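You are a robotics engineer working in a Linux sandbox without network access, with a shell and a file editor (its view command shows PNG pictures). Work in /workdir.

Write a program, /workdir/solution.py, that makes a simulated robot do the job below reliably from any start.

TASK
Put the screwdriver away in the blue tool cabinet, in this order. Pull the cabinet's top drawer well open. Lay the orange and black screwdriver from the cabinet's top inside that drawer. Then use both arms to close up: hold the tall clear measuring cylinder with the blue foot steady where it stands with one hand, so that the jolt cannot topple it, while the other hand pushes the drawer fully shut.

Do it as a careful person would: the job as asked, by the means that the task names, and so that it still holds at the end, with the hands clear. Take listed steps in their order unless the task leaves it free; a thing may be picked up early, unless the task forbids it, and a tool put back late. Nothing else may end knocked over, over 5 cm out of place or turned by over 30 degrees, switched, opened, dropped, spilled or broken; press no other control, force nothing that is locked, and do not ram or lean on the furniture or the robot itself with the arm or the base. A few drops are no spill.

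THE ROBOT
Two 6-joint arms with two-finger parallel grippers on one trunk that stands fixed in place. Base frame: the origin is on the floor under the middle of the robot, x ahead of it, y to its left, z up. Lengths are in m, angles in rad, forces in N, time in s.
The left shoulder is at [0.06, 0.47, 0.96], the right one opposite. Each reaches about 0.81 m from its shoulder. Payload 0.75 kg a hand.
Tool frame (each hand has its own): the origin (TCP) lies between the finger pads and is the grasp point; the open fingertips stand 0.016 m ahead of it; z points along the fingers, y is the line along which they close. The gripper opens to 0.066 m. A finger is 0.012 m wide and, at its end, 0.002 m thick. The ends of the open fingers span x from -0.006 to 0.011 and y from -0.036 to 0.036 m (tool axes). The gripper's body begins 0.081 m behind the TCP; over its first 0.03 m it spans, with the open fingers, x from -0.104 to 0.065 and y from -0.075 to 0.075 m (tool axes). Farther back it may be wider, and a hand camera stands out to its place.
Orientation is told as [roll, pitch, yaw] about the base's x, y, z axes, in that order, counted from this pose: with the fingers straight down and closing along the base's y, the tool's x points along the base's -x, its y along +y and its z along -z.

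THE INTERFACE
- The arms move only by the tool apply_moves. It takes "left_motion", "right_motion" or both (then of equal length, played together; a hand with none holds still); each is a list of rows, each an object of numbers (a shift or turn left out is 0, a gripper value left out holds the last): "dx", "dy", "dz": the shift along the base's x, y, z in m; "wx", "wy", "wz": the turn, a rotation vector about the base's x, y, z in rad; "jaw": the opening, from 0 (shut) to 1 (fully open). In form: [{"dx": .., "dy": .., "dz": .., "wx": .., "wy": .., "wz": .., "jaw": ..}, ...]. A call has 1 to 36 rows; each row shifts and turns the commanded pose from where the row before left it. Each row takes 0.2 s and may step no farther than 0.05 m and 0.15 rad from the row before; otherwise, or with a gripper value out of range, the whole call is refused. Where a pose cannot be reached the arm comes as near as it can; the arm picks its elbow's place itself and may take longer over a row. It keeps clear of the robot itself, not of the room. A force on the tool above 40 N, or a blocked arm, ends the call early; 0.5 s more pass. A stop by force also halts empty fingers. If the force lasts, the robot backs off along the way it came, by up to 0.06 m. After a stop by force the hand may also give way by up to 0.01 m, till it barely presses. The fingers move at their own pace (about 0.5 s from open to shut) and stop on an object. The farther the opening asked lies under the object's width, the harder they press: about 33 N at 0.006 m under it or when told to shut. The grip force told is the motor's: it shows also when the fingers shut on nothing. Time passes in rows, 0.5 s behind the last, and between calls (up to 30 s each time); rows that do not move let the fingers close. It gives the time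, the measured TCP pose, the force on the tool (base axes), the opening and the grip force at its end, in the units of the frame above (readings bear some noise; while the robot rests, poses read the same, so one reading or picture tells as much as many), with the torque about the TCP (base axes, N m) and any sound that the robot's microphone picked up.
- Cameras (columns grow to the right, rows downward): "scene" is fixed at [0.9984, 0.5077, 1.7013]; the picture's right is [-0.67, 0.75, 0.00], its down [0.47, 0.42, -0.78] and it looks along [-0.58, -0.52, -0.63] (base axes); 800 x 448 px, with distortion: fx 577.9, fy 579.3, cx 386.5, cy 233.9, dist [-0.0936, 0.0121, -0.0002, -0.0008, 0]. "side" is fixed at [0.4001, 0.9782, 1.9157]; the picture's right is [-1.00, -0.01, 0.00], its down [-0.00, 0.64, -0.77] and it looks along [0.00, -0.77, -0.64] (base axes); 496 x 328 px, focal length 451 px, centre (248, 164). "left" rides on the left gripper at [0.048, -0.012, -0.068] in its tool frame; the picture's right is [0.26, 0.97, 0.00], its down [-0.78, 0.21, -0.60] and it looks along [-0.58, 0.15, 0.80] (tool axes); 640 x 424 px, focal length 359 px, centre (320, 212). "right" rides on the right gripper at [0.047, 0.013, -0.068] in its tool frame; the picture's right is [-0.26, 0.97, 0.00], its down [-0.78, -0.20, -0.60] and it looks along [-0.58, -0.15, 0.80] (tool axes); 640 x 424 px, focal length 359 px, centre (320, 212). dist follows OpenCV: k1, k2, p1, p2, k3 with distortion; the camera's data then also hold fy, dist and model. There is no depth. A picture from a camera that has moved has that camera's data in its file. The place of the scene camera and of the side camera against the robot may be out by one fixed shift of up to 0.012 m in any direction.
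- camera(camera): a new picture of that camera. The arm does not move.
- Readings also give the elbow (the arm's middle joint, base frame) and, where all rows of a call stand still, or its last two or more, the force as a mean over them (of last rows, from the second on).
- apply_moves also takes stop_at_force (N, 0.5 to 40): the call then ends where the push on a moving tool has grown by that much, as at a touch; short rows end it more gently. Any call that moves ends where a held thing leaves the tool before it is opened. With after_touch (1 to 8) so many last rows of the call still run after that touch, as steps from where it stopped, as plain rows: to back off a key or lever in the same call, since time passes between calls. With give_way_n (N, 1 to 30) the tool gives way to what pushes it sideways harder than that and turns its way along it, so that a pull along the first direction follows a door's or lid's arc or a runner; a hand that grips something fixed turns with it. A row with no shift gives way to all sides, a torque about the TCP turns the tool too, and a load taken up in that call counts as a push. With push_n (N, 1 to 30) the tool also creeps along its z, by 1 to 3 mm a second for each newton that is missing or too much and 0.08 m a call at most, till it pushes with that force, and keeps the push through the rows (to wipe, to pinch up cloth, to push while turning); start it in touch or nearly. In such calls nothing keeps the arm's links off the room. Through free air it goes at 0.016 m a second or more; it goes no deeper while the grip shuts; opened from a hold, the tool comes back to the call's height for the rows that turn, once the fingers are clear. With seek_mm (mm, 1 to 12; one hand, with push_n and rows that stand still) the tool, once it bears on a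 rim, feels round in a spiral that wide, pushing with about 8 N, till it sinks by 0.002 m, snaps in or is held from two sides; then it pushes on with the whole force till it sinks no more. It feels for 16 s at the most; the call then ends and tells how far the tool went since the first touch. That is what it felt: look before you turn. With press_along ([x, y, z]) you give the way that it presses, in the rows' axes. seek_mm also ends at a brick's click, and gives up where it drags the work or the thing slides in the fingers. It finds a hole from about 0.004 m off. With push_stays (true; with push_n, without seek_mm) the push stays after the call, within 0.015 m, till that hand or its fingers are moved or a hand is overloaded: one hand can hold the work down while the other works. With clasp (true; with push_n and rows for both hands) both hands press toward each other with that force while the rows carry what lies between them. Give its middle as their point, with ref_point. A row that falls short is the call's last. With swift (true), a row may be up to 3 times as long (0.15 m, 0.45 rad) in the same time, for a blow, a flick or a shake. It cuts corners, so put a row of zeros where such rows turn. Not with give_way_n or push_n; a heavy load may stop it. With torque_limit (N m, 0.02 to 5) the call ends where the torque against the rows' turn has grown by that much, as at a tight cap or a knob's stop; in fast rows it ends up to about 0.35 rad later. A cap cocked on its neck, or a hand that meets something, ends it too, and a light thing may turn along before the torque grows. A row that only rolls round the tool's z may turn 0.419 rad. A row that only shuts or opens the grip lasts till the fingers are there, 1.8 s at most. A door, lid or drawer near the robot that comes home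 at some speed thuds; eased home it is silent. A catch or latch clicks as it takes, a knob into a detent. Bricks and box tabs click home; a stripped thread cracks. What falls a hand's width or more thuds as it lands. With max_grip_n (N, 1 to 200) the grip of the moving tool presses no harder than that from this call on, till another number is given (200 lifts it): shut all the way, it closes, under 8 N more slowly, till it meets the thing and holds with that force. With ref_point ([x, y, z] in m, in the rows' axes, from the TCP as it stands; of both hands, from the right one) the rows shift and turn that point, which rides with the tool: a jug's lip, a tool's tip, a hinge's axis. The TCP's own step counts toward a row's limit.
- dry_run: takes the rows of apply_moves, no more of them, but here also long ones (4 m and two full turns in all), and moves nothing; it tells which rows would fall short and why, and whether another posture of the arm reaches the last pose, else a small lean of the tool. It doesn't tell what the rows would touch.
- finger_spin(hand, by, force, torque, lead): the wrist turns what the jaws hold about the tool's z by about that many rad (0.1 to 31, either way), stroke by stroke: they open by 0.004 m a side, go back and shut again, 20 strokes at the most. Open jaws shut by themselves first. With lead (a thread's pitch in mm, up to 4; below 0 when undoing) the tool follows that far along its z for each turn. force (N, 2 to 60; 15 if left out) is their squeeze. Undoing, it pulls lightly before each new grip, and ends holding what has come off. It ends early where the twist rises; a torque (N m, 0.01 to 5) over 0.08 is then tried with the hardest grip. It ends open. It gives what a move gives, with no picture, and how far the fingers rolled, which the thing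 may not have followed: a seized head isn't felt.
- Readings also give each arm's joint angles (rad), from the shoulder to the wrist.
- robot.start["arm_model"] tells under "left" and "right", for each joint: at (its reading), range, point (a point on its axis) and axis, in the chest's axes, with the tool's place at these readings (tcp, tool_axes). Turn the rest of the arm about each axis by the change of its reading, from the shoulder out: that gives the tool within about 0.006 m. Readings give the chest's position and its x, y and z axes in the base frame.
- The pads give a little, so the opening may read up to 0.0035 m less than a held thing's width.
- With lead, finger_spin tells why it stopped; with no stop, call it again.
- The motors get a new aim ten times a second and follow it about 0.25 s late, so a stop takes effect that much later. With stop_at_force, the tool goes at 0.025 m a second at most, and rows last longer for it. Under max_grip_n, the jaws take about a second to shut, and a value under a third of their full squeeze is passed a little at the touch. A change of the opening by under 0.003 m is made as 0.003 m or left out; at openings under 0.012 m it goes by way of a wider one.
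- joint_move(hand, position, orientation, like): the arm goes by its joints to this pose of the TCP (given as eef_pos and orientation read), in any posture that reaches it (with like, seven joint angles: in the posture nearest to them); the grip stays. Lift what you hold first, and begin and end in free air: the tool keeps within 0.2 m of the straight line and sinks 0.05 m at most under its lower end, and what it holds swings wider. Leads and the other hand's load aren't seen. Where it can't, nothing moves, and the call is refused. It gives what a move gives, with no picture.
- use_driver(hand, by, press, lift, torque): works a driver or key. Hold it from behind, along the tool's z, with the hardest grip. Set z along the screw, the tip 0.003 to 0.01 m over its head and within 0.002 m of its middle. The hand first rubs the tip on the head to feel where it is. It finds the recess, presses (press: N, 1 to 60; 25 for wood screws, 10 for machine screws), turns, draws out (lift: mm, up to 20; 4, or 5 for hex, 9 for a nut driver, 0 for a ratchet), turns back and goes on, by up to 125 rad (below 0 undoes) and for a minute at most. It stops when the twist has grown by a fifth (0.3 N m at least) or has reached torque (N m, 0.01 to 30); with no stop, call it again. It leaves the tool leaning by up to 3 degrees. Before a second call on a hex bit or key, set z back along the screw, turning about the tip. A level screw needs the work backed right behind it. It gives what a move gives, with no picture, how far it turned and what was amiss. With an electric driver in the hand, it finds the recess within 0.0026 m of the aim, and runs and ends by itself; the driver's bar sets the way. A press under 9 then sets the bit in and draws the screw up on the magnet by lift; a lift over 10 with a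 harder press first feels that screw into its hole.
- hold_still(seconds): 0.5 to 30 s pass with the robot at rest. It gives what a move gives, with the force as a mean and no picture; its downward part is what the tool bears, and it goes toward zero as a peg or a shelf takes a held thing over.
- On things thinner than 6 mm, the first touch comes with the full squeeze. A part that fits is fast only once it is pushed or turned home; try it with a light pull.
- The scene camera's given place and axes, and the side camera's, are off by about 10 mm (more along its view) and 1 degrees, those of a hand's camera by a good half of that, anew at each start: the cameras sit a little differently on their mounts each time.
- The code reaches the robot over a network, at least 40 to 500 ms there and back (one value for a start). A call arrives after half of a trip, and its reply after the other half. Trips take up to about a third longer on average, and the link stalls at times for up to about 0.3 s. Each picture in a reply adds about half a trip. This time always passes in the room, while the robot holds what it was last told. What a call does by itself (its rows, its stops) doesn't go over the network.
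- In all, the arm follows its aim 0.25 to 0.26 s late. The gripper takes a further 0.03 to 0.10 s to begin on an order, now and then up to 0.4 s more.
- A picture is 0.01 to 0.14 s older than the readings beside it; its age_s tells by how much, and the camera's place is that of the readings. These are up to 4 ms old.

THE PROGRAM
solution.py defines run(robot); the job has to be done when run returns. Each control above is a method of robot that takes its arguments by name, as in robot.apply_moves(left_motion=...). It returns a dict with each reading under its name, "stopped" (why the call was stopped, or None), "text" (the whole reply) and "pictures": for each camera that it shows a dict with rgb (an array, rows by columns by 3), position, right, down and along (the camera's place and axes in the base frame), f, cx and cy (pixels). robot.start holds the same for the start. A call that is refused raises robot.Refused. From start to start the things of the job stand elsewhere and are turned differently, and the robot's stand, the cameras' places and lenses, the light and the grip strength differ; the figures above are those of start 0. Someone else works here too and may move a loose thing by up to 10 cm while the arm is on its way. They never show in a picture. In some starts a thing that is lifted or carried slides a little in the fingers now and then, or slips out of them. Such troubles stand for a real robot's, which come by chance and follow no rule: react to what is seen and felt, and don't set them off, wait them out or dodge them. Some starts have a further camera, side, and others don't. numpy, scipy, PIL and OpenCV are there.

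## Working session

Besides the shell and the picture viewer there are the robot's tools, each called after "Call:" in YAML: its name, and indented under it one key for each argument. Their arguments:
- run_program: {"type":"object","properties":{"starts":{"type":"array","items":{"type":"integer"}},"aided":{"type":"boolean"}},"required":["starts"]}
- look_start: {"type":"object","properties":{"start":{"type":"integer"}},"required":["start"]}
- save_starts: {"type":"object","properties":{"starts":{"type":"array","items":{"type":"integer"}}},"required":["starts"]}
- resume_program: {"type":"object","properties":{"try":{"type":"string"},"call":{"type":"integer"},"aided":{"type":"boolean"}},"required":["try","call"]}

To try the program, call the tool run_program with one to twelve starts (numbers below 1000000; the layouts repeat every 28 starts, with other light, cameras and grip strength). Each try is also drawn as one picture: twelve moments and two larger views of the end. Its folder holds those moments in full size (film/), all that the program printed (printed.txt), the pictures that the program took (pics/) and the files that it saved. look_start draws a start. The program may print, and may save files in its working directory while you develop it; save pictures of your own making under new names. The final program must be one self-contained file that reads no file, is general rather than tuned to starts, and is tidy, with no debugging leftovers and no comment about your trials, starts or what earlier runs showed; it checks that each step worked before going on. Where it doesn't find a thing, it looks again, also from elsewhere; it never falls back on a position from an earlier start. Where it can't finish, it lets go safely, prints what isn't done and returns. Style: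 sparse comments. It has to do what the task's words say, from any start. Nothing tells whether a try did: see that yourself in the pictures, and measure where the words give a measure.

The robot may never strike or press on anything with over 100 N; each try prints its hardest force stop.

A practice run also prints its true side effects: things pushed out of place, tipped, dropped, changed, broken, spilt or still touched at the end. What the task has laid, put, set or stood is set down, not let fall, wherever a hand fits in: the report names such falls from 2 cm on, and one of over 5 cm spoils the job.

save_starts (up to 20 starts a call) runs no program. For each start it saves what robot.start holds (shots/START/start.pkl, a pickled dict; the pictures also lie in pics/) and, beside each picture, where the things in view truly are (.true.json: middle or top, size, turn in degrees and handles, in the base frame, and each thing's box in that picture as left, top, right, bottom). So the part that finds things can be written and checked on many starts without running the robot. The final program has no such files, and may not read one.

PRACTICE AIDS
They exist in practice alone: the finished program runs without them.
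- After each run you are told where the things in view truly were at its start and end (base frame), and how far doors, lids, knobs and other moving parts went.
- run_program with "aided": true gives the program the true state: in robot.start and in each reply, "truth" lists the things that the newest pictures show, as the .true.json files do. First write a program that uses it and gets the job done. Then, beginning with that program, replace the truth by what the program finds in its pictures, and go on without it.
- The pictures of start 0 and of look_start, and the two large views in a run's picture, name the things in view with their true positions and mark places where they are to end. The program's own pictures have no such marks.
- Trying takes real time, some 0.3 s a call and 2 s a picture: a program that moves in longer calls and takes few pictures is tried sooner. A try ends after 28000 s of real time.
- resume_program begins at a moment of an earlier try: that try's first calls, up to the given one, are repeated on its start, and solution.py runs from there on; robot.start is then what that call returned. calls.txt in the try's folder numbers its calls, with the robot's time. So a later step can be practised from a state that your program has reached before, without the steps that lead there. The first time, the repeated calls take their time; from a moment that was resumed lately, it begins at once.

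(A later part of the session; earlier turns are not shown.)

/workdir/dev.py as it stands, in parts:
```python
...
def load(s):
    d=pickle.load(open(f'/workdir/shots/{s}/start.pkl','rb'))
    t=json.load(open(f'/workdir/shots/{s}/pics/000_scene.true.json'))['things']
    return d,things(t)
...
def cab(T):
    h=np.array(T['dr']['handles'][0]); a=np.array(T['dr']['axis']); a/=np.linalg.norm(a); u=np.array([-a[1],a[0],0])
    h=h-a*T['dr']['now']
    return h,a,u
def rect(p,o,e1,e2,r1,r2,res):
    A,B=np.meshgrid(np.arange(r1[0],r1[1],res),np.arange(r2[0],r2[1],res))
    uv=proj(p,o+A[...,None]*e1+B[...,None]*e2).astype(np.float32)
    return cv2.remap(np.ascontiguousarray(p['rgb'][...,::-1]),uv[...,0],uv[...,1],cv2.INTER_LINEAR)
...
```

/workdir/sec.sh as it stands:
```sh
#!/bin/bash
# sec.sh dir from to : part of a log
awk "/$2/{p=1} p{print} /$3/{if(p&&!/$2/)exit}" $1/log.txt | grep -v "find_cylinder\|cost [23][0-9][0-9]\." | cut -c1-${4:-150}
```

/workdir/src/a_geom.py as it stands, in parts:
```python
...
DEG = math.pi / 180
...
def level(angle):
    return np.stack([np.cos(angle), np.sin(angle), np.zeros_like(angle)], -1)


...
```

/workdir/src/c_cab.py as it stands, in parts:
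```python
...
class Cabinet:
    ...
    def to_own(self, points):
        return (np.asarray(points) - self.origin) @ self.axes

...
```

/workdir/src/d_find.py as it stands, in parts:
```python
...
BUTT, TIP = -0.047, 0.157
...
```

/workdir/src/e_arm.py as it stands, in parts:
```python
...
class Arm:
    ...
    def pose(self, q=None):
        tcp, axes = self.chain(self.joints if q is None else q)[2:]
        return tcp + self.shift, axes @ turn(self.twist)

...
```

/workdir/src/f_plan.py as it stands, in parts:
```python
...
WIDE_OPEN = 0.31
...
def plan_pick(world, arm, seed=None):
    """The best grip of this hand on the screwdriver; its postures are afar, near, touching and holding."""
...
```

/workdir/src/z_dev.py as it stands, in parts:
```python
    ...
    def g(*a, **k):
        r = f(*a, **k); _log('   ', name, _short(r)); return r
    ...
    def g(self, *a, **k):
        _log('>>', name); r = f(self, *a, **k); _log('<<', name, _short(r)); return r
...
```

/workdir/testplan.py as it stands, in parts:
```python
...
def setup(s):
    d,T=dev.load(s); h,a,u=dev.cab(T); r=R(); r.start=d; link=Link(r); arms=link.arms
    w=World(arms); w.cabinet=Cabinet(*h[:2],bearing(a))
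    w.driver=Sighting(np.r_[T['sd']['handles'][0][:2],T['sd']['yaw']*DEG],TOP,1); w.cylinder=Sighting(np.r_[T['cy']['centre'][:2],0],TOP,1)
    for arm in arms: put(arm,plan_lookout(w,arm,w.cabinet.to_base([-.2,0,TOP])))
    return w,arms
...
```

```bash
cd /workdir; ./sec.sh runs/011_start14 '<< open_drawer' '>> close_up' 170
```

```text
<< open_drawer None
    find_driver [ 0.797 -0.231] yaw 152.7 z 0.96 m 1.72
    plan_pick right cost 4.6 [ 0.075  0.583 -0.699  0.128  0.006  0.031] tcp [ 0.726 -0.198  0.975]
    plan_lay right cost 0.5 [ 0.066  0.049 -2.637 -0.073] tcp [0.44  0.021 0.868]
>> approach_driver
 27 t  44.4 apply r n 3 [0.3622, -0.3009, 1.2733] F [9.3, 4.7, 12.9] w 0.037 0.0 
 28 t  46.6 joint r n 0 [0.6505, -0.2194, 1.0545] F [-15.2, -6.4, -3.2] w 0.037 0.1 
 29 t  47.4 apply r n 1 [0.6505, -0.2182, 1.057] F [-20.1, -8.3, -7.1] w 0.037 0.2 
        miss [0.2 0.2 1.3] deg 0.4  q [ 0.42  0.49  1.11 -0.09  0.7  -1.96]
    error 032_right [-1.1 -0.3 -7.7] [-2.5  0.1 -2. ]
    find_driver [ 0.798 -0.232] yaw 152.1 z 0.96 m 2.34
    plan_pick right cost 4.1 [ 0.076  0.573 -0.675  0.131  0.006  0.031] tcp [ 0.727 -0.198  0.975]
 33 t  50.4 apply r n 7 [0.7006, -0.2066, 1.0199] F [-24.1, -10.3, -4.5] w 0.037 0.1 
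        miss [ 1.5 -0.4  2. ] deg 0.7  q [ 0.42  0.69  0.91 -0.14  0.65 -1.94]
    error 036_right [-0.7  0.1 -7.2] [-2.6  0.1 -2.1]
    find_driver [ 0.868 -0.28 ] yaw 153.0 z 0.96 m 1.74
 37 t  53.0 apply r n 6 [0.6987, -0.2059, 1.0784] F [-27.2, -10.8, -9.5] w 0.037 0.0 
        miss [-1.8  0.8 -2.9] deg 0.8  q [ 0.41  0.72  0.67 -0.1   0.87 -2.  ]
<< approach_driver None
    error 040_right [-0.4  0.2 -7.9] [-2.6 -0.1 -2. ]
    find_driver [ 0.869 -0.281] yaw 153.3 z 0.96 m 1.81
    plan_pick right cost 7.1 [ 0.124  0.598 -0.661  0.803  0.007  0.035] tcp [ 0.753 -0.226  0.973]
    plan_lay right cost 0.5 [ 0.066  0.002 -2.64  -0.052] tcp [0.43  0.03  0.866]
>> approach_driver
 41 t  55.3 apply r n 3 [0.6995, -0.2061, 1.0782] F [-26.8, -12.0, -9.3] w 0.041 0.1 
 42 t  56.5 joint r n 0 [0.6815, -0.2472, 1.0542] F [24.7, 10.2, 5.2] w 0.041 0.0 
 43 t  57.3 apply r n 1 [0.6804, -0.2474, 1.054] F [11.1, 4.7, -2.9] w 0.041 0.0 
        miss [-0.4 -0.3 -2. ] deg 0.1  q [ 0.36  0.53  1.07 -0.08  0.65 -2.04]
    error 046_right [-0.3  0.6 -7.3] [-2.6 -0.3 -2.1]
    find_driver [ 0.869 -0.281] yaw 153.6 z 0.96 m 1.97
    plan_pick right cost 7.0 [ 0.125  0.591 -0.666  0.818  0.006  0.034] tcp [ 0.752 -0.226  0.973]
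 47 t  59.9 apply r n 6 [0.7241, -0.234, 1.0207] F [-27.0, -9.5, -6.5] w 0.041 0.1 
        miss [0.8 0.6 3.7] deg 0.2  q [ 0.35  0.75  0.8  -0.05  0.69 -2.07]
    error 050_right [ 0.1  1.  -6.8] [-2.7 -0.2 -2.2]
    find_driver [ 0.869 -0.281] yaw 153.3 z 0.96 m 2.00
    plan_pick right cost 6.9 [ 0.122  0.583 -0.68   0.835  0.006  0.034] tcp [ 0.755 -0.227  0.973]
 51 t  61.7 apply r n 1 [0.7254, -0.2362, 1.0112] F [4.7, 1.9, 6.3] w 0.041 0.0 
        miss [-0.7  1.1 -4.6] deg 0.3  q [ 0.34  0.75  0.82 -0.02  0.66 -2.09]
<< approach_driver right cost 6.9 [ 0.122  0.583 -0.68   0.835  0.006  0.034] tcp [ 0.755 -0.227  0.973]
>> pick_driver
 52 t  63.8 apply r n 7 [0.7552, -0.2287, 0.9944] F [-30.6, -10.6, -5.7] w 0.041 0.1 
        miss [-0.  -0.9  3.9] deg 0.3 touch q [ 0.34  0.96  0.49 -0.01  0.78 -2.1 ]
 53 t  65.2 apply r n 4 [0.7549, -0.2292, 0.9932] F [-5.2, -2.2, -2.4] w 0.0406 0.0 
        miss [ 0.1 -1.8 16.4] deg 1.5 touch q [ 0.34  0.93  0.57 -0.03  0.71 -2.08]
 54 t  67.4 apply r n 8 [0.7547, -0.2296, 0.992] F [8.1, 2.8, 0.4] w 0.0 25.6 
 55 t  69.4 apply r n 6 [0.7544, -0.229, 0.9931] F [7.6, 1.7, 0.4] w 0.0398 0.0 
 56 t  71.1 apply r n 6 [0.7399, -0.2342, 1.0336] F [32.3, 12.5, 3.9] w 0.04 0.0 
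        miss [ 0.6 -0.6 -0.6] deg 0.3  q [ 0.34  0.84  0.6  -0.02  0.78 -2.09]
 57 t  72.1 apply r n 2 [0.7385, -0.2336, 1.0574] F [-29.4, -10.3, -8.7] w 0.04 0.1 
        miss [-1.8  0.7  3. ] deg 0.6  q [ 0.34  0.85  0.51 -0.01  0.85 -2.09]
<< pick_driver False
    error 060_right [ 0.2  1.4 -6.5] [-2.8 -0.4 -2.3]
    find_driver [ 0.867 -0.282] yaw 148.7 z 0.96 m 1.82
    plan_pick right cost 7.2 [ 0.121  0.586 -0.708  0.951  0.007  0.035] tcp [ 0.759 -0.221  0.973]
    plan_lay right cost 0.5 [ 0.094  0.001 -2.597  0.005] tcp [0.416 0.047 0.866]
>> approach_driver
 61 t  74.3 apply r n 3 [0.7386, -0.2334, 1.0577] F [-27.1, -8.6, -7.9] w 0.04 0.1 
 62 t  75.8 joint r n 0 [0.6841, -0.2394, 1.0528] F [25.6, 9.6, 4.1] w 0.04 0.0 
 63 t  76.6 apply r n 1 [0.6832, -0.2396, 1.0513] F [24.7, 10.0, 4.8] w 0.04 0.1 
        miss [ 0.5 -0.5 -2.3] deg 0.5  q [ 0.39  0.55  1.07 -0.19  0.62 -1.86]
    error 066_right [ 1.2  1.4 -6.6] [-2.7  0.  -2.4]
    find_driver [ 0.868 -0.283] yaw 149.0 z 0.96 m 1.90
    plan_pick right cost 7.1 [ 0.121  0.601 -0.704  0.929  0.006  0.035] tcp [ 0.759 -0.222  0.973]
 67 t  79.2 apply r n 6 [0.7273, -0.2294, 1.0188] F [-27.7, -9.3, -5.8] w 0.04 0.1 
        miss [-0.3  0.5  2.1] deg 0.3  q [ 0.37  0.76  0.81 -0.16  0.65 -1.9 ]
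    error 070_right [ 1.5  1.8 -6.2] [-2.8 -0.1 -2.4]
    find_driver [ 0.866 -0.28 ] yaw 149.0 z 0.96 m 1.73
    plan_pick right cost 7.0 [ 0.121  0.587 -0.702  0.967  0.006  0.035] tcp [ 0.758 -0.219  0.973]
 71 t  80.8 apply r n 1 [0.727, -0.2303, 1.0122] F [4.4, 2.2, 4.7] w 0.04 0.1 
        miss [ 0.9 -2.2 -2.7] deg 0.3  q [ 0.37  0.76  0.81 -0.16  0.65 -1.9 ]
<< approach_driver right cost 7.0 [ 0.121  0.587 -0.702  0.967  0.006  0.035] tcp [ 0.758 -0.219  0.973]
>> pick_driver
 72 t  82.8 apply r n 7 [0.7549, -0.2199, 0.9931] F [-28.1, -9.8, -2.8] w 0.04 0.1 
        miss [-1.   0.2  2.6] deg 0.3 touch q [ 0.37  0.97  0.5  -0.13  0.75 -1.93]
 73 t  84.2 apply r n 4 [0.7575, -0.2193, 0.9919] F [14.8, 6.6, 19.9] w 0.0394 0.1 
        miss [ 1.8  0.4 15.9] deg 1.9 touch q [ 0.37  0.96  0.54 -0.14  0.7  -1.92]
 74 t  85.2 apply r n 8 [0.7575, -0.2199, 0.9909] F [15.0, 6.7, 3.8] w 0.0333 0.0 STOP stopped in row 1 (right hand): the force on the tool passed its limit at 40 N (the 
 75 t  87.0 apply r n 6 [0.758, -0.2181, 0.9931] F [20.2, 8.7, 4.0] w 0.0402 0.1 
 76 t  88.8 apply r n 6 [0.7421, -0.2196, 1.0255] F [33.6, 12.5, 3.2] w 0.0406 0.1 
        miss [-0.2  1.7 -9.1] deg 0.9  q [ 0.38  0.86  0.6  -0.13  0.74 -1.92]
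 77 t  89.7 apply r n 2 [0.7422, -0.2198, 1.0499] F [-28.8, -12.3, -6.3] w 0.0406 0.1 
        miss [-0.   0.1  3.9] deg 0.7  q [ 0.38  0.88  0.49 -0.12  0.81 -1.94]
<< pick_driver False
    error 080_right [ 1.8  2.1 -5.9] [-3.  -0.2 -2.4]
    find_driver [ 0.868 -0.282] yaw 150.1 z 0.96 m 1.58
    plan_pick right cost 6.9 [ 0.118  0.604 -0.692  0.915  0.006  0.036] tcp [ 0.761 -0.224  0.973]
    plan_lay right cost 0.5 [ 0.061  0.002 -2.705 -0.053] tcp [0.435 0.037 0.866]
>> approach_driver
 81 t  92.0 apply r n 3 [0.742, -0.2193, 1.0503] F [-25.3, -10.9, -5.2] w 0.0406 0.1 
 82 t  93.5 joint r n 0 [0.6848, -0.2444, 1.0521] F [25.4, 9.2, 3.0] w 0.0406 0.1 
 83 t  94.3 apply r n 1 [0.684, -0.2439, 1.0508] F [16.4, 6.9, -0.4] w 0.0406 0.1 
        miss [-0.1 -0.2 -2.3] deg 0.3  q [ 0.38  0.54  1.08 -0.17  0.6  -1.9 ]
    error 086_right [ 2.5  2.3 -5.6] [-2.8 -0.  -2.4]
    find_driver [ 0.866 -0.283] yaw 148.1 z 0.96 m 1.85
    plan_pick right cost 7.0 [ 0.12   0.595 -0.697  0.923  0.006  0.036] tcp [ 0.76  -0.22   0.973]
 87 t  97.0 apply r n 6 [0.7281, -0.2319, 1.0167] F [-26.2, -11.7, -5.7] w 0.0406 0.0 
        miss [ 0.9 -2.9  1.2] deg 0.6  q [ 0.38  0.77  0.8  -0.2   0.66 -1.85]
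    error 090_right [ 2.9  2.7 -5.1] [-2.9 -0.  -2.5]
    find_driver [ 0.868 -0.283] yaw 149.8 z 0.96 m 1.57
    plan_pick right cost 6.8 [ 0.118  0.593 -0.694  0.95   0.006  0.035] tcp [ 0.762 -0.225  0.973]
 91 t  99.0 apply r n 2 [0.7284, -0.2325, 1.0122] F [29.2, 12.4, 2.1] w 0.0406 0.1 
        miss [-0.4  1.9 -2.8] deg 0.6  q [ 0.36  0.77  0.8  -0.11  0.66 -1.96]
<< approach_driver right cost 6.8 [ 0.118  0.593 -0.694  0.95   0.006  0.035] tcp [ 0.762 -0.225  0.973]
>> pick_driver
 92 t 100.9 apply r n 7 [0.7576, -0.2269, 0.9934] F [-30.5, -10.9, -3.5] w 0.0406 0.1 
        miss [-1.2  0.6  4.3] deg 0.4 touch q [ 0.35  0.97  0.49 -0.09  0.76 -1.98]
 93 t 102.3 apply r n 4 [0.7599, -0.2262, 0.9929] F [14.9, 8.2, 21.2] w 0.0424 0.0 
        miss [ 1.3  0.3 18.6] deg 2.0 touch q [ 0.35  0.96  0.53 -0.12  0.7  -1.96]
 94 t 104.5 apply r n 8 [0.7606, -0.2281, 0.9815] F [-24.6, -8.9, 4.4] w 0.005 32.8 
 95 t 106.9 apply r n 9 [0.744, -0.2312, 1.0173] F [0.5, 0.7, -9.3] w 0.005 32.8 
        miss [ -1.2   0.3 -11.6] deg 1.6  q [ 0.35  0.88  0.58 -0.1   0.78 -1.99]
<< pick_driver True
>> lay_driver
    plan_lay right cost 0.5 [ 0.094  0.001 -2.597  0.005] tcp [0.419 0.049 0.866]
 96 t 108.7 apply r n 4 [0.7018, -0.1517, 1.0647] F [33.1, 17.3, 6.7] w 0.005 33.2 
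 97 t 112.1 apply r n14 [0.4529, 0.04, 1.0439] F [16.6, 23.4, 2.7] w 0.005 32.8 
 98 t 113.1 apply r n 2 [0.4164, 0.0469, 1.0215] F [12.6, 21.2, 1.5] w 0.005 32.9 
102 t 114.4 apply r n 1 [0.4168, 0.0451, 1.0093] F [15.9, 25.3, 3.1] w 0.005 33.0 
        miss [ 0.6 -1.4 -0.6] deg 0.3  q [ 1.04  0.62  0.94 -0.27  1.05 -2.55]
103 t 116.6 apply r n 8 [0.4139, 0.0466, 0.8962] F [2.9, 2.7, 4.9] w 0.005 32.4 
        miss [-2.5  0.   0.5] deg 0.3  q [ 1.04  0.69  1.2  -0.35  0.73 -2.41]
104 t 118.5 apply r n 7 [0.4163, 0.0503, 0.8737] F [-5.3, -4.6, 11.0] w 0.005 32.8 
        miss [ 0.1  3.7 10.2] deg 1.0 touch q [ 1.04  0.73  1.21 -0.37  0.66 -2.39]
105 t 120.7 apply r n 6 [0.4154, 0.0526, 0.8708] F [-5.3, -5.0, 7.2] w 0.0302 0.0 
106 t 122.5 apply r n 6 [0.4036, 0.0488, 0.9163] F [9.9, 17.3, -4.5] w 0.0306 0.1 
        miss [-1.7  2.8 -0.8] deg 0.6  q [ 1.06  0.64  1.22 -0.33  0.73 -2.44]
107 t 124.2 apply r n 6 [0.4042, 0.0512, 1.0308] F [0.5, -0.6, -7.5] w 0.0306 0.0 
        miss [0.9 1.7 5. ] deg 0.4  q [ 1.06  0.59  0.93 -0.25  1.05 -2.56]
<< lay_driver True
    find_driver [0.536 0.102] yaw -155.3 z 0.852 m 1.81
>> close_up
```

```bash
cd /workdir; ls runs/011_start14 runs/011_start14/film; ls runs/011_start14/pics | tr '\n' ' '; cat mont.py; cat runs/011_start14/printed.txt
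```

```text
runs/011_start14:
calls.txt
film
film.png
log.txt
pics
printed.txt
rec.pkl
solution.py

runs/011_start14/film:
00_0s.png
01_16s.png
02_38s.png
03_47s.png
04_60s.png
05_72s.png
06_90s.png
07_102s.png
08_124s.png
09_136s.png
10_164s.png
11_188s.png
000_left.json 000_left.png 000_right.json 000_right.png 000_scene.json 000_scene.png 000_side.json 000_side.png 003_left.json 003_left.png 005_right.json 005_right.png 006_scene.json 006_scene.png 007_side.json 007_side.png 011_left.json 011_left.png 012_right.json 012_right.png 029_scene.json 029_scene.png 030_side.json 030_side.png 031_scene.json 031_scene.png 032_side.json 032_side.png 036_scene.json 036_scene.png 037_side.json 037_side.png 038_right.json 038_right.png 040_scene.json 040_scene.png 041_side.json 041_side.png 042_right.json 042_right.png 044_scene.json 044_scene.png 045_side.json 045_side.png 046_right.json 046_right.png 050_scene.json 050_scene.png 051_side.json 051_side.png 052_right.json 052_right.png 054_scene.json 054_scene.png 055_side.json 055_side.png 056_right.json 056_right.png 066_scene.json 066_scene.png 067_side.json 067_side.png 068_right.json 068_right.png 072_scene.json 072_scene.png 073_side.json 073_side.png 074_right.json 074_right.png 076_scene.json 076_scene.png 077_side.json 077_side.png 078_right.json 078_right.png 087_scene.json 087_scene.png 088_side.json 088_side.png 089_right.json 089_right.png 093_scene.json 093_scene.png 094_side.json 094_side.png 095_right.json 095_right.png 097_scene.json 097_scene.png 098_side.json 098_side.png 099_right.json 099_right.png 110_scene.json 110_scene.png 111_side.json 111_side.png 112_right.json 112_right.png 120_scene.json 120_scene.png 121_side.json 121_side.png 122_right.json 122_right.png 124_scene.json 124_scene.png 125_side.json 125_side.png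 131_scene.json 131_scene.png 132_side.json 132_side.png 133_right.json 133_right.png 135_scene.json 135_scene.png 136_side.json 136_side.png 137_right.json 137_right.png 163_scene.json 163_scene.png 164_side.json 164_side.png import sys,cv2,numpy as np
def mont(files,out,cols=3,w=640,h=424):
    ims=[]
    for f in files:
        im=cv2.imread(f) if isinstance(f,str) else f
        k=min(w/im.shape[1],h/im.shape[0]); im=cv2.resize(im,None,fx=k,fy=k,interpolation=cv2.INTER_AREA if k<1 else cv2.INTER_CUBIC); c=np.zeros((h,w,3),np.uint8); c[:im.shape[0],:im.shape[1]]=im[:h,:w]
        if isinstance(f,str): cv2.putText(c,f.split('/')[-1],(3,14),0,.5,(0,255,255))
        ims.append(c)
    while len(ims)%cols: ims.append(np.zeros((h,w,3),np.uint8))
    cv2.imwrite(out,np.vstack([np.hstack(ims[i:i+cols]) for i in range(0,len(ims),cols)]))
if __name__=='__main__': mont(sys.argv[2:],'/workdir/pics/z.png',int(sys.argv[1]))
Done: the screwdriver lies in the shut top drawer.
```

```bash
cd /workdir; ./sec.sh runs/011_start2 '>> pick_driver' '>> close_up' 170 | head -70
```

```text
>> pick_driver
 38 t  53.8 apply r n 7 [0.6451, -0.0923, 0.9869] F [-26.6, -20.3, -5.7] w 0.056 0.2 
        miss [-1.3  0.6  1.5] deg 0.5 touch q [ 0.67  0.87  0.63 -0.41  0.95 -1.51]
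 39 t  55.1 apply r n 3 [0.6473, -0.0916, 0.9866] F [7.1, 9.9, 19.9] w 0.0557 0.1 
        miss [ 0.8  1.  14.7] deg 1.5 touch q [ 0.67  0.86  0.67 -0.44  0.91 -1.49]
 40 t  57.5 apply r n 8 [0.6475, -0.0925, 0.9795] F [-8.9, -4.3, 6.4] w 0.0289 26.5 
 41 t  59.9 apply r n 9 [0.6315, -0.0932, 1.0247] F [-0.3, -0.5, -10.4] w 0.0277 24.0 
        miss [-1.   1.7 -2.1] deg 0.6  q [ 0.68  0.8   0.64 -0.4   1.   -1.54]
<< pick_driver True
>> lay_driver
    plan_lay right cost 1.2 [ 0.067  0.13  -3.2   -0.291] tcp [0.355 0.072 0.873]
 42 t  61.4 apply r n 3 [0.5873, -0.0541, 1.0366] F [26.0, 23.7, 5.0] w 0.0277 23.6 
 43 t  63.9 apply r n 9 [0.4201, 0.0442, 1.0445] F [2.0, 1.7, -8.0] w 0.0277 23.5 
 44 t  65.3 apply r n 4 [0.3518, 0.0693, 1.0205] F [-3.6, -7.9, -0.9] w 0.0276 23.4 
 48 t  66.9 apply r n 2 [0.3521, 0.0679, 1.0097] F [12.8, 33.0, 5.5] w 0.0255 24.2 
        miss [-0.3  0.9  1.1] deg 0.6  q [ 1.19  0.69  0.79 -0.38  1.28 -1.81]
 49 t  69.0 apply r n 8 [0.3523, 0.0671, 0.9373] F [-2.7, -8.1, -2.1] w 0.0 21.4 STOP stopped in row 6 (right hand): the held thing left the tool; the commanded pose is n
        miss [ 0.   0.  43.8] deg 0.7  q [ 1.19  0.69  1.02 -0.43  1.06 -1.71]
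 50 t  71.0 apply r n 6 [0.3523, 0.0669, 0.9374] F [-2.1, -6.8, -2.5] w 0.05 0.1 
 51 t  72.9 apply r n 7 [0.3432, 0.0616, 0.9796] F [0.3, -0.9, -8.4] w 0.05 0.1 
        miss [-0.8 -0.1 -5.1] deg 0.3  q [ 1.2   0.64  0.98 -0.41  1.16 -1.74]
 52 t  73.9 apply r n 2 [0.3422, 0.0617, 1.0178] F [-10.1, -26.4, -8.3] w 0.05 0.0 
        miss [-0.4 -0.3  1.7] deg 0.4  q [ 1.2   0.65  0.84 -0.39  1.29 -1.8 ]
<< lay_driver False
    find_driver [0.405 0.046] yaw 174.7 z 0.852 m 1.86
    plan_pick left cost 7.0 [ 0.014 -0.239  0.912 -0.25   0.011  0.028] tcp [0.394 0.055 0.873]
    plan_pick right cost 0.2 [ 0.009  0.368 -0.117  0.463  0.003  0.034] tcp [0.395 0.046 0.87 ]
    plan_lay right cost 1.2 [ 0.064  0.159  2.905 -0.263] tcp [0.354 0.051 0.869]
    plan_lay left cost 0.6 [ 0.102 -0.024 -2.807  0.04 ] tcp [0.456 0.202 0.877]
>> approach_driver
 56 t  76.4 apply r n 3 [0.3418, 0.0622, 1.0178] F [-4.8, -10.6, -1.0] w 0.0619 0.0 
 57 t  78.4 apply r n 7 [0.355, 0.0332, 0.958] F [-1.5, -1.6, 3.3] w 0.0619 0.1 
        miss [-0.1 -1.  -2.1] deg 0.3  q [ 1.15  0.71  0.87 -0.34  1.36 -1.87]
    find_driver [0.408 0.045] yaw 174.1 z 0.852 m 2.38
    plan_pick right cost 0.2 [ 0.008  0.364 -0.12   0.481  0.003  0.034] tcp [0.399 0.046 0.87 ]
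 61 t  81.0 apply r n 6 [0.3832, 0.04, 0.9083] F [-10.0, -18.3, -0.1] w 0.0619 0.1 
        miss [2.1 1.6 3.6] deg 1.0  q [ 1.11  0.82  0.86 -0.34  1.26 -1.86]
    find_driver [0.409 0.046] yaw 174.1 z 0.852 m 2.53
    plan_pick right cost 0.2 [ 0.008  0.379 -0.123  0.471  0.003  0.035] tcp [0.4   0.047 0.87 ]
 65 t  82.8 apply r n 1 [0.381, 0.0368, 0.9013] F [14.8, 30.2, 0.2] w 0.0619 0.1 
        miss [-0.6 -2.5 -3.6] deg 0.9  q [ 1.12  0.81  0.89 -0.37  1.25 -1.85]
<< approach_driver right cost 0.2 [ 0.008  0.379 -0.123  0.471  0.003  0.035] tcp [0.4   0.047 0.87 ]
>> pick_driver
 66 t  84.7 apply r n 7 [0.3968, 0.045, 0.8709] F [-12.1, -24.1, 0.2] w 0.0619 0.1 
        miss [0.2 2.8 3.2] deg 0.9 touch q [ 1.1   0.89  0.85 -0.36  1.19 -1.84]
 67 t  85.7 apply r n 2 [0.3974, 0.0455, 0.8694] F [-0.6, 6.6, 11.2] w 0.0621 0.6 
        miss [-0.2  3.9  7.1] deg 1.1 touch q [ 1.1   0.89  0.85 -0.37  1.18 -1.85]
 68 t  88.1 apply r n 8 [0.3984, 0.0434, 0.8677] F [-10.3, -19.3, 4.4] w 0.0333 27.2 
 69 t  90.5 apply r n 9 [0.3905, 0.0434, 0.9216] F [0.4, -0.5, -10.3] w 0.0333 27.2 
        miss [-0.1  2.2  1.3] deg 0.5  q [ 1.11  0.83  0.79 -0.35  1.3  -1.9 ]
<< pick_driver True
>> lay_driver
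    plan_lay right cost 1.2 [ 0.067  0.156  2.941 -0.312] tcp [0.355 0.054 0.87 ]
 70 t  92.2 apply r n 5 [0.3502, 0.0489, 1.0116] F [14.1, 29.3, 4.1] w 0.0333 26.4 
 74 t  93.7 apply r n 1 [0.3539, 0.049, 1.0068] F [13.4, 31.1, 4.7] w 0.0333 26.8 
        miss [ 2.1 -0.5  1.8] deg 0.8  q [ 1.17  0.65  0.85 -0.36  1.3  -1.7 ]
 75 t  95.8 apply r n 8 [0.3503, 0.0511, 0.8911] F [1.5, 3.8, 4.3] w 0.0333 27.8 
        miss [-1.9  1.3  0.5] deg 0.6  q [ 1.17  0.7   1.16 -0.4   0.97 -1.57]
 76 t  97.8 apply r n 7 [0.3534, 0.0526, 0.8697] F [-0.4, 3.6, 14.2] w 0.0333 26.7 
        miss [ 2.1  2.6 12.9] deg 1.4 touch q [ 1.17  0.73  1.18 -0.44  0.91 -1.52]
 77 t  99.8 apply r n 6 [0.3548, 0.0571, 0.8731] F [1.3, 5.8, 11.4] w 0.0515 0.0 
 78 t 101.8 apply r n 7 [0.3466, 0.0539, 0.9239] F [2.6, 6.2, -7.1] w 0.0532 0.1 
        miss [1.1 1.5 2.7] deg 0.5  q [ 1.18  0.65  1.15 -0.4   0.99 -1.57]
 79 t 103.4 apply r n 5 [0.3458, 0.0545, 1.0137] F [-9.3, -21.3, -7.5] w 0.0532 0.1 
        miss [-1.5  0.8 -2.8] deg 0.9  q [ 1.18  0.62  0.89 -0.35  1.26 -1.7 ]
<< lay_driver True
    find_driver [0.362 0.064] yaw 173.6 z 0.852 m 2.18
>> close_up
```

```bash
cd /workdir; python3 mont.py 2 runs/011_start14/pics/110_scene.png runs/011_start14/pics/112_right.png runs/011_start2/pics/05[0-9]_right.png | true; ls runs/011_start2/pics | grep png | tr '\n' ' '
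```

```text
000_left.png 000_right.png 000_scene.png 000_side.png 003_left.png 005_right.png 006_scene.png 007_side.png 011_left.png 012_right.png 029_scene.png 030_side.png 031_scene.png 032_side.png 036_scene.png 037_side.png 038_right.png 040_scene.png 041_side.png 042_right.png 053_scene.png 054_side.png 055_right.png 062_scene.png 063_side.png 064_right.png 067_scene.png 068_side.png 069_right.png 071_scene.png 072_side.png 073_right.png 081_scene.png 082_side.png 083_right.png 092_scene.png 093_side.png 094_right.png 096_scene.png 097_side.png 103_scene.png 104_side.png 105_right.png 107_scene.png 108_side.png 109_right.png 132_scene.png 133_side.png 
```

View /workdir/pics/z.png

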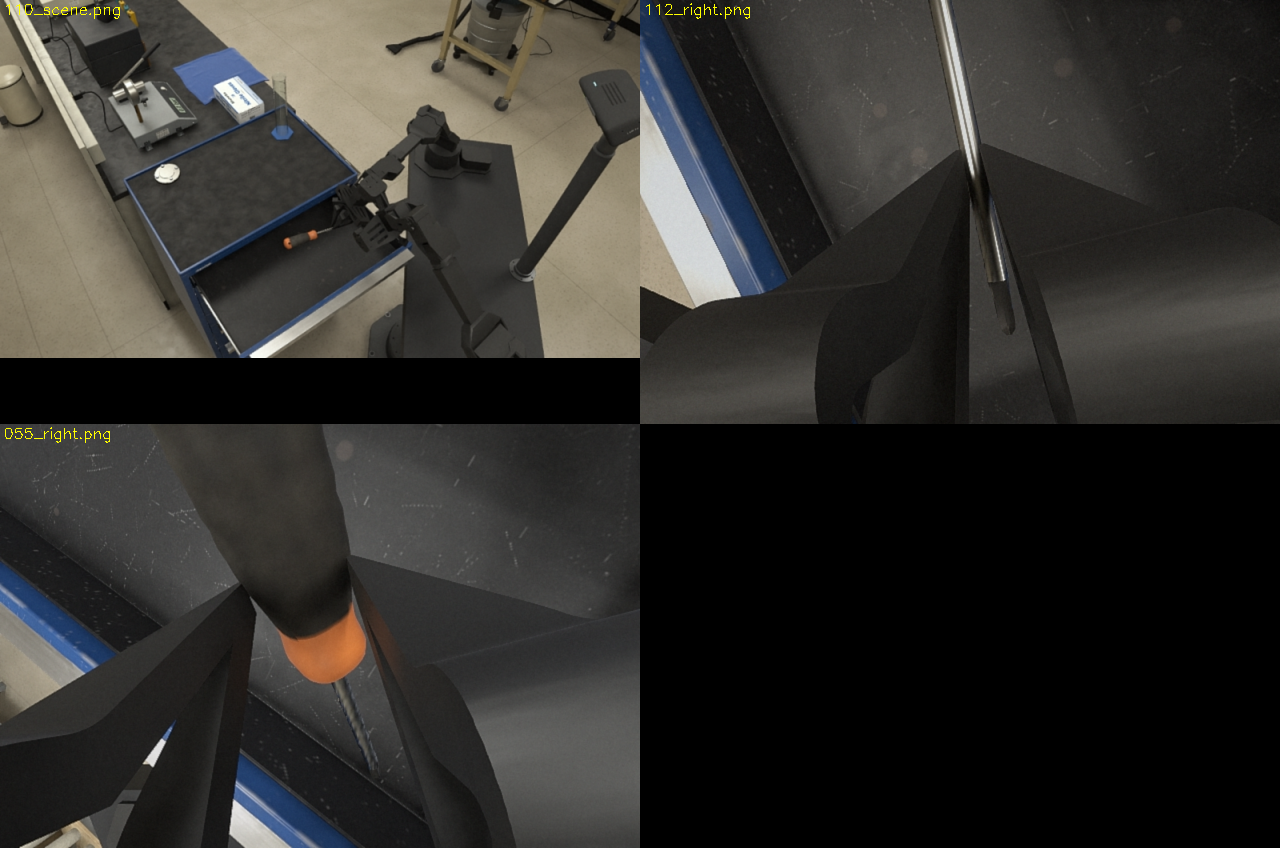

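```bash
cd /workdir; cat testplan.py dev.py; grep "plan_pick" runs/011_start*/log.txt | grep -v "cost [123][0-9][0-9]\." | awk -F: '!s[$1]++' | cut -c1-160; python3 - <<'E'
import json,glob
t=json.load(open(glob.glob('shots/2/*scene.true.json')[0] if glob.glob('shots/2/*scene.true.json') else glob.glob('shots/2/*/*scene.true.json')[0]))
print(json.dumps(t)[:2500])
E
```

```text
import pickle,sys,time,glob
exec(''.join(open(f).read() for f in sorted(glob.glob('src/[a-f]_*.py'))))
import dev
np.set_printoptions(precision=2,suppress=True,linewidth=220)
class R: pass
def setup(s):
    d,T=dev.load(s); h,a,u=dev.cab(T); r=R(); r.start=d; link=Link(r); arms=link.arms
    w=World(arms); w.cabinet=Cabinet(*h[:2],bearing(a))
    w.driver=Sighting(np.r_[T['sd']['handles'][0][:2],T['sd']['yaw']*DEG],TOP,1); w.cylinder=Sighting(np.r_[T['cy']['centre'][:2],0],TOP,1)
    for arm in arms: put(arm,plan_lookout(w,arm,w.cabinet.to_base([-.2,0,TOP])))
    return w,arms
def put(arm,q): arm.link.readings[arm.name+'_joint angles']=np.insert(q*arm.signs,2,0)
if __name__=='__main__':
  for s in (map(int,sys.argv[1:]) if sys.argv[1:] else range(28)):
    w,arms=setup(s); t0=time.time()
    p=plan_pull(w,arms[0],FULL_JAW); w.opening=WIDE_OPEN
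    g=min((plan_pick(w,a) for a in arms),key=lambda g:g.cost); l=plan_lay(w,g); h=plan_hold(w,arms[1]); c=g.choice
    print(f'{s:2d} pull {p.cost:.1f} {p.choice[:3]} | {g.arm.name[0]} {g.cost:5.1f} s {c[0]:.3f} a {c[1]/DEG:3.0f} b {c[2]/DEG:3.0f} f {c[3]>0:d} d {c[4]*1000:4.1f} q3 {g.postures[:,2].min():.2f} gap {w.gaps(g.arm,g.postures,g.gape)[1].min():.3f} | lay {l.cost:.1f} {l.choice} | hold {h.cost:.1f} {h.choice[:3]} {time.time()-t0:.1f}')
import numpy as np, cv2, pickle, json
def load(s):
    d=pickle.load(open(f'/workdir/shots/{s}/start.pkl','rb'))
    t=json.load(open(f'/workdir/shots/{s}/pics/000_scene.true.json'))['things']
    return d,things(t)
def things(t):
    return dict(dr=[x for x in t if 'drawer' in x['name']][0],sd=[x for x in t if 'screw' in x['name']][0],cy=[x for x in t if 'cyl' in x['name']][0])
def proj(p,P):
    P=np.asarray(P,float); R=np.array([p['right'],p['down'],p['along']])
    q=(P-np.array(p['position']))@R.T
    x=q[...,0]/q[...,2]; y=q[...,1]/q[...,2]
    if 'dist' in p:
        k1,k2,p1,p2,k3=p['dist']; r2=x*x+y*y; g=1+k1*r2+k2*r2**2+k3*r2**3
        x,y=x*g+2*p1*x*y+p2*(r2+2*x*x), y*g+p1*(r2+2*y*y)+2*p2*x*y
    return np.stack([p['cx']+p['f']*x,p['cy']+p.get('fy',p['f'])*y],-1)
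def cab(T):
    h=np.array(T['dr']['handles'][0]); a=np.array(T['dr']['axis']); a/=np.linalg.norm(a); u=np.array([-a[1],a[0],0])
    h=h-a*T['dr']['now']
    return h,a,u
def rect(p,o,e1,e2,r1,r2,res):
    A,B=np.meshgrid(np.arange(r1[0],r1[1],res),np.arange(r2[0],r2[1],res))
    uv=proj(p,o+A[...,None]*e1+B[...,None]*e2).astype(np.float32)
    return cv2.remap(np.ascontiguousarray(p['rgb'][...,::-1]),uv[...,0],uv[...,1],cv2.INTER_LINEAR)
def grid(im,r1,r2,res,step=0.1):
    for v in np.arange(np.ceil(r1[0]/step)*step,r1[1],step):
        x=int(round((v-r1[0])/res)); cv2.line(im,(x,0),(x,im.shape[0]),(0,200,200),1); cv2.putText(im,f'{v:.2f}',(x+2,12),0,.4,(0,255,255))
    for v in np.arange(np.ceil(r2[0]/step)*step,r2[1],step):
        y=int(round((v-r2[0])/res)); cv2.line(im,(0,y),(im.shape[1],y),(0,200,200),1); cv2.putText(im,f'{v:.2f}',(2,y-2),0,.4,(0,255,255))
    return im
runs/011_start10/log.txt:    plan_pick right cost 3.9 [ 0.016 -0.044 -0.764  0.363  0.01   0.025] tcp [ 0.687 -0.185  0.981]
runs/011_start14/log.txt:    plan_pick right cost 4.6 [ 0.075  0.583 -0.699  0.128  0.006  0.031] tcp [ 0.726 -0.198  0.975]
runs/011_start16/log.txt:    plan_pick left cost 0.9 [ 0.005 -0.32   0.295  0.063  0.007  0.036] tcp [0.604 0.16  0.981]
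runs/011_start2/log.txt:    plan_pick left cost 6.5 [ 0.137  0.805 -0.147  0.201  0.006  0.032] tcp [ 0.56  -0.014  0.972]
runs/011_start26/log.txt:    plan_pick left cost 6.2 [ 0.117  1.05  -0.178  0.352  0.005  0.028] tcp [ 0.624 -0.034  0.971]
runs/011_start9/log.txt:    plan_pick left cost 5.1 [0.076 0.138 0.753 0.157 0.009 0.033] tcp [0.593 0.022 0.978]
{"time_s": 0.0, "things": [{"name": "top tool cabinet drawer", "centre": [0.637, -0.001, 0.872], "handles": [[0.522, 0.115, 0.912]], "moves": "slides", "axis": [-0.71, 0.71, 0.0], "now": 0.0, "shut_open": [0.0, 0.375], "box": [320, 258, 348, 480]}, {"name": "cross screwdriver", "centre": [0.624, -0.068, 0.975], "size": [0.204, 0.034, 0.031], "yaw": 139.0, "tilt": 0, "foot_top_z": [0.96, 0.991], "handles": [[0.666, -0.105, 0.975]], "box": [156, 314, 283, 337]}, {"name": "250 ml measuring cylinder", "centre": [0.544, -0.318, 1.09], "size": [0.086, 0.074, 0.26], "yaw": -119.0, "tilt": 0, "foot_top_z": [0.96, 1.22], "box": [138, 125, 203, 264]}]}
```

```bash
cd /workdir; cat > /tmp/t1.py <<'E'
import sys; sys.path.insert(0,'/workdir')
from testplan import *
for s in range(28):
    w,arms=setup(s); w.opening=WIDE_OPEN
    c=w.cabinet; p=w.driver.pose
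    h=c.to_own([*p[:2],0]); tip=c.to_own(np.r_[p[:2],0]+TIP*level(p[2])); cy=c.to_own([*w.cylinder.pose[:2],0])
    gs=[plan_pick(w,a) for a in arms]
    print(f'{s:2d} h {h[:2]} tip {tip[:2]} cyl {cy[:2]} far', ' '.join(f'{math.dist(p[:2],a.shoulder[:2]):.2f}' for a in arms),' | '.join(f'{g.arm.name[0]} {g.cost:5.1f} s {g.choice[0]:.3f} a {g.choice[1]/DEG:3.0f} b {g.choice[2]/DEG:3.0f} d {g.choice[4]*1000:4.1f}' if g.cost<100 else '' for g in gs))
E
python3 /tmp/t1.py; python3 - <<'E'
import sys; sys.path.insert(0,'/workdir')
import dev,cv2,numpy as np
ims=[]
for s in range(28):
    d,T=dev.load(s); h,a,u=dev.cab(T); o=np.r_[h[:2],.96]
    ims.append(dev.rect(d['pictures']['scene'],o,u,a,(-.36,.36),(-.51,-.01),.004))
cv2.imwrite('/workdir/pics/z.png',np.vstack([np.hstack(ims[i:i+7]) for i in range(0,28,7)]))
E
```

```text
 0 h [-0.07  0.19] tip [-0.07  0.03] cyl [-0.18  0.15] far 0.80 0.62  | r   1.2 s -0.003 a -23 b  -4 d  5.6
 1 h [-0.06  0.25] tip [-0.05  0.09] cyl [-0.28  0.24] far 0.82 0.46  | r   0.0 s 0.008 a  -0 b   2 d  3.9
 2 h [-0.26  0.05] tip [-0.1   0.06] cyl [-0.32  0.29] far 0.84 0.71 l   6.6 s 0.130 a  51 b  -7 d  4.8 | r   3.3 s 0.025 a  32 b -39 d  7.6
 3 h [-0.06  0.01] tip [-0.06 -0.15] cyl [-0.32  0.12] far 0.78 0.69  | r   2.3 s -0.019 a -37 b  14 d  4.1
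 4 h [-0.11  0.04] tip [-0.14  0.2 ] cyl [-0.32  0.1 ] far 0.78 0.71  | r   1.0 s 0.023 a  41 b  -1 d  5.2
 5 h [-0.09  0.08] tip [-0.12  0.23] cyl [-0.24  0.16] far 0.82 0.63  | r   0.6 s 0.010 a  25 b   8 d  3.0
 6 h [-0.18  0.03] tip [-0.07  0.15] cyl [-0.29  0.25] far 0.91 0.70  | r   1.0 s 0.024 a  37 b -10 d  4.7
 7 h [-0.13  0.14] tip [-0.11 -0.02] cyl [-0.24  0.23] far 0.76 0.66 l   7.7 s 0.076 a   3 b -54 d  7.1 | r   1.2 s 0.009 a -33 b -15 d  3.9
 8 h [-0.11  0.07] tip [-0.12  0.22] cyl [-0.32  0.22] far 0.69 0.68 l   2.8 s 0.021 a  -3 b  38 d  8.4 | r   1.0 s 0.021 a  33 b  -1 d  5.3
 9 h [-0.08 -0.01] tip [-0.06  0.15] cyl [-0.18  0.19] far 0.72 0.80 l   5.4 s 0.075 a  12 b  41 d  9.4 | r   7.0 s 0.082 a  44 b  -4 d 10.2
10 h [-0.2   0.05] tip [-0.09 -0.06] cyl [-0.19  0.25] far 0.93 0.69  | r   3.7 s 0.006 a  -8 b -40 d 10.3
11 h [-0.14  0.05] tip [-0.22  0.19] cyl [-0.33  0.21] far 0.87 0.67  | r   0.9 s 0.024 a  35 b  15 d  4.5
12 h [-0.29  0.1 ] tip [-0.13  0.09] cyl [-0.3   0.28] far 0.87 0.67  | r   1.8 s 0.013 a  17 b -31 d  7.5
13 h [-0.08  0.1 ] tip [-0.23  0.15] cyl [-0.32  0.15] far 0.81 0.61  | r   0.9 s 0.016 a   7 b  21 d  5.7
14 h [-0.34  0.05] tip [-0.19  0.1 ] cyl [-0.36  0.24] far 1.02 0.78  | r   4.3 s 0.076 a  33 b -39 d  5.6
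15 h [-0.1   0.18] tip [-0.16  0.04] cyl [-0.27  0.27] far 0.77 0.66  | r   1.1 s -0.015 a -33 b  -5 d  4.4
16 h [-0.08 -0.05] tip [-0.19  0.07] cyl [-0.32  0.25] far 0.63 0.84 l   0.7 s 0.009 a -26 b  17 d  4.0 | r   8.6 s 0.123 a  36 b  43 d  8.6
17 h [-0.08  0.04] tip [-0.17 -0.09] cyl [-0.4   0.15] far 0.66 0.70 l   1.1 s 0.006 a -36 b -19 d  5.3 | r   1.7 s -0.018 a -36 b  19 d  3.9
18 h [-0.13  0.16] tip [-0.07  0.01] cyl [-0.36  0.13] far 0.71 0.59 l   2.9 s 0.022 a  27 b -35 d  7.5 | r   0.2 s 0.008 a -21 b  -2 d  4.4
19 h [-0.08  0.11] tip [-0.09 -0.04] cyl [-0.27  0.21] far 0.82 0.59  | r   0.3 s 0.012 a -23 b  -3 d  4.5
20 h [-0.1  0.2] tip [-0.23  0.28] cyl [-0.34  0.22] far 0.85 0.52  | r   0.2 s 0.015 a  -2 b   9 d  3.9
21 h [-0.12  0.1 ] tip [-0.21 -0.03] cyl [-0.23  0.22] far 0.85 0.62  | r   0.3 s 0.008 a -27 b   0 d  4.1
22 h [-0.17  0.15] tip [-0.06  0.05] cyl [-0.22  0.26] far 0.91 0.59  | r   0.9 s 0.024 a   1 b -23 d  6.0
23 h [-0.1   0.13] tip [-0.21  0.24] cyl [-0.33  0.14] far 0.84 0.59  | r   0.4 s 0.010 a  20 b  11 d  4.4
24 h [-0.1  -0.02] tip [-0.06  0.14] cyl [-0.22  0.19] far 0.78 0.76  | r   3.9 s 0.076 a  38 b   4 d  8.7
25 h [-0.07  0.19] tip [-0.07  0.03] cyl [-0.18  0.14] far 0.76 0.56  | r   1.1 s 0.007 a -16 b  -1 d  5.4
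26 h [-0.19  0.12] tip [-0.04  0.07] cyl [-0.28  0.23] far 0.87 0.70 l   7.2 s 0.111 a  60 b -17 d  9.2 | r   3.2 s 0.013 a   7 b -42 d  9.2
27 h [-0.13  0.12] tip [-0.08  0.27] cyl [-0.28  0.18] far 0.86 0.60  | r   0.2 s 0.009 a  20 b   0 d  3.9
```

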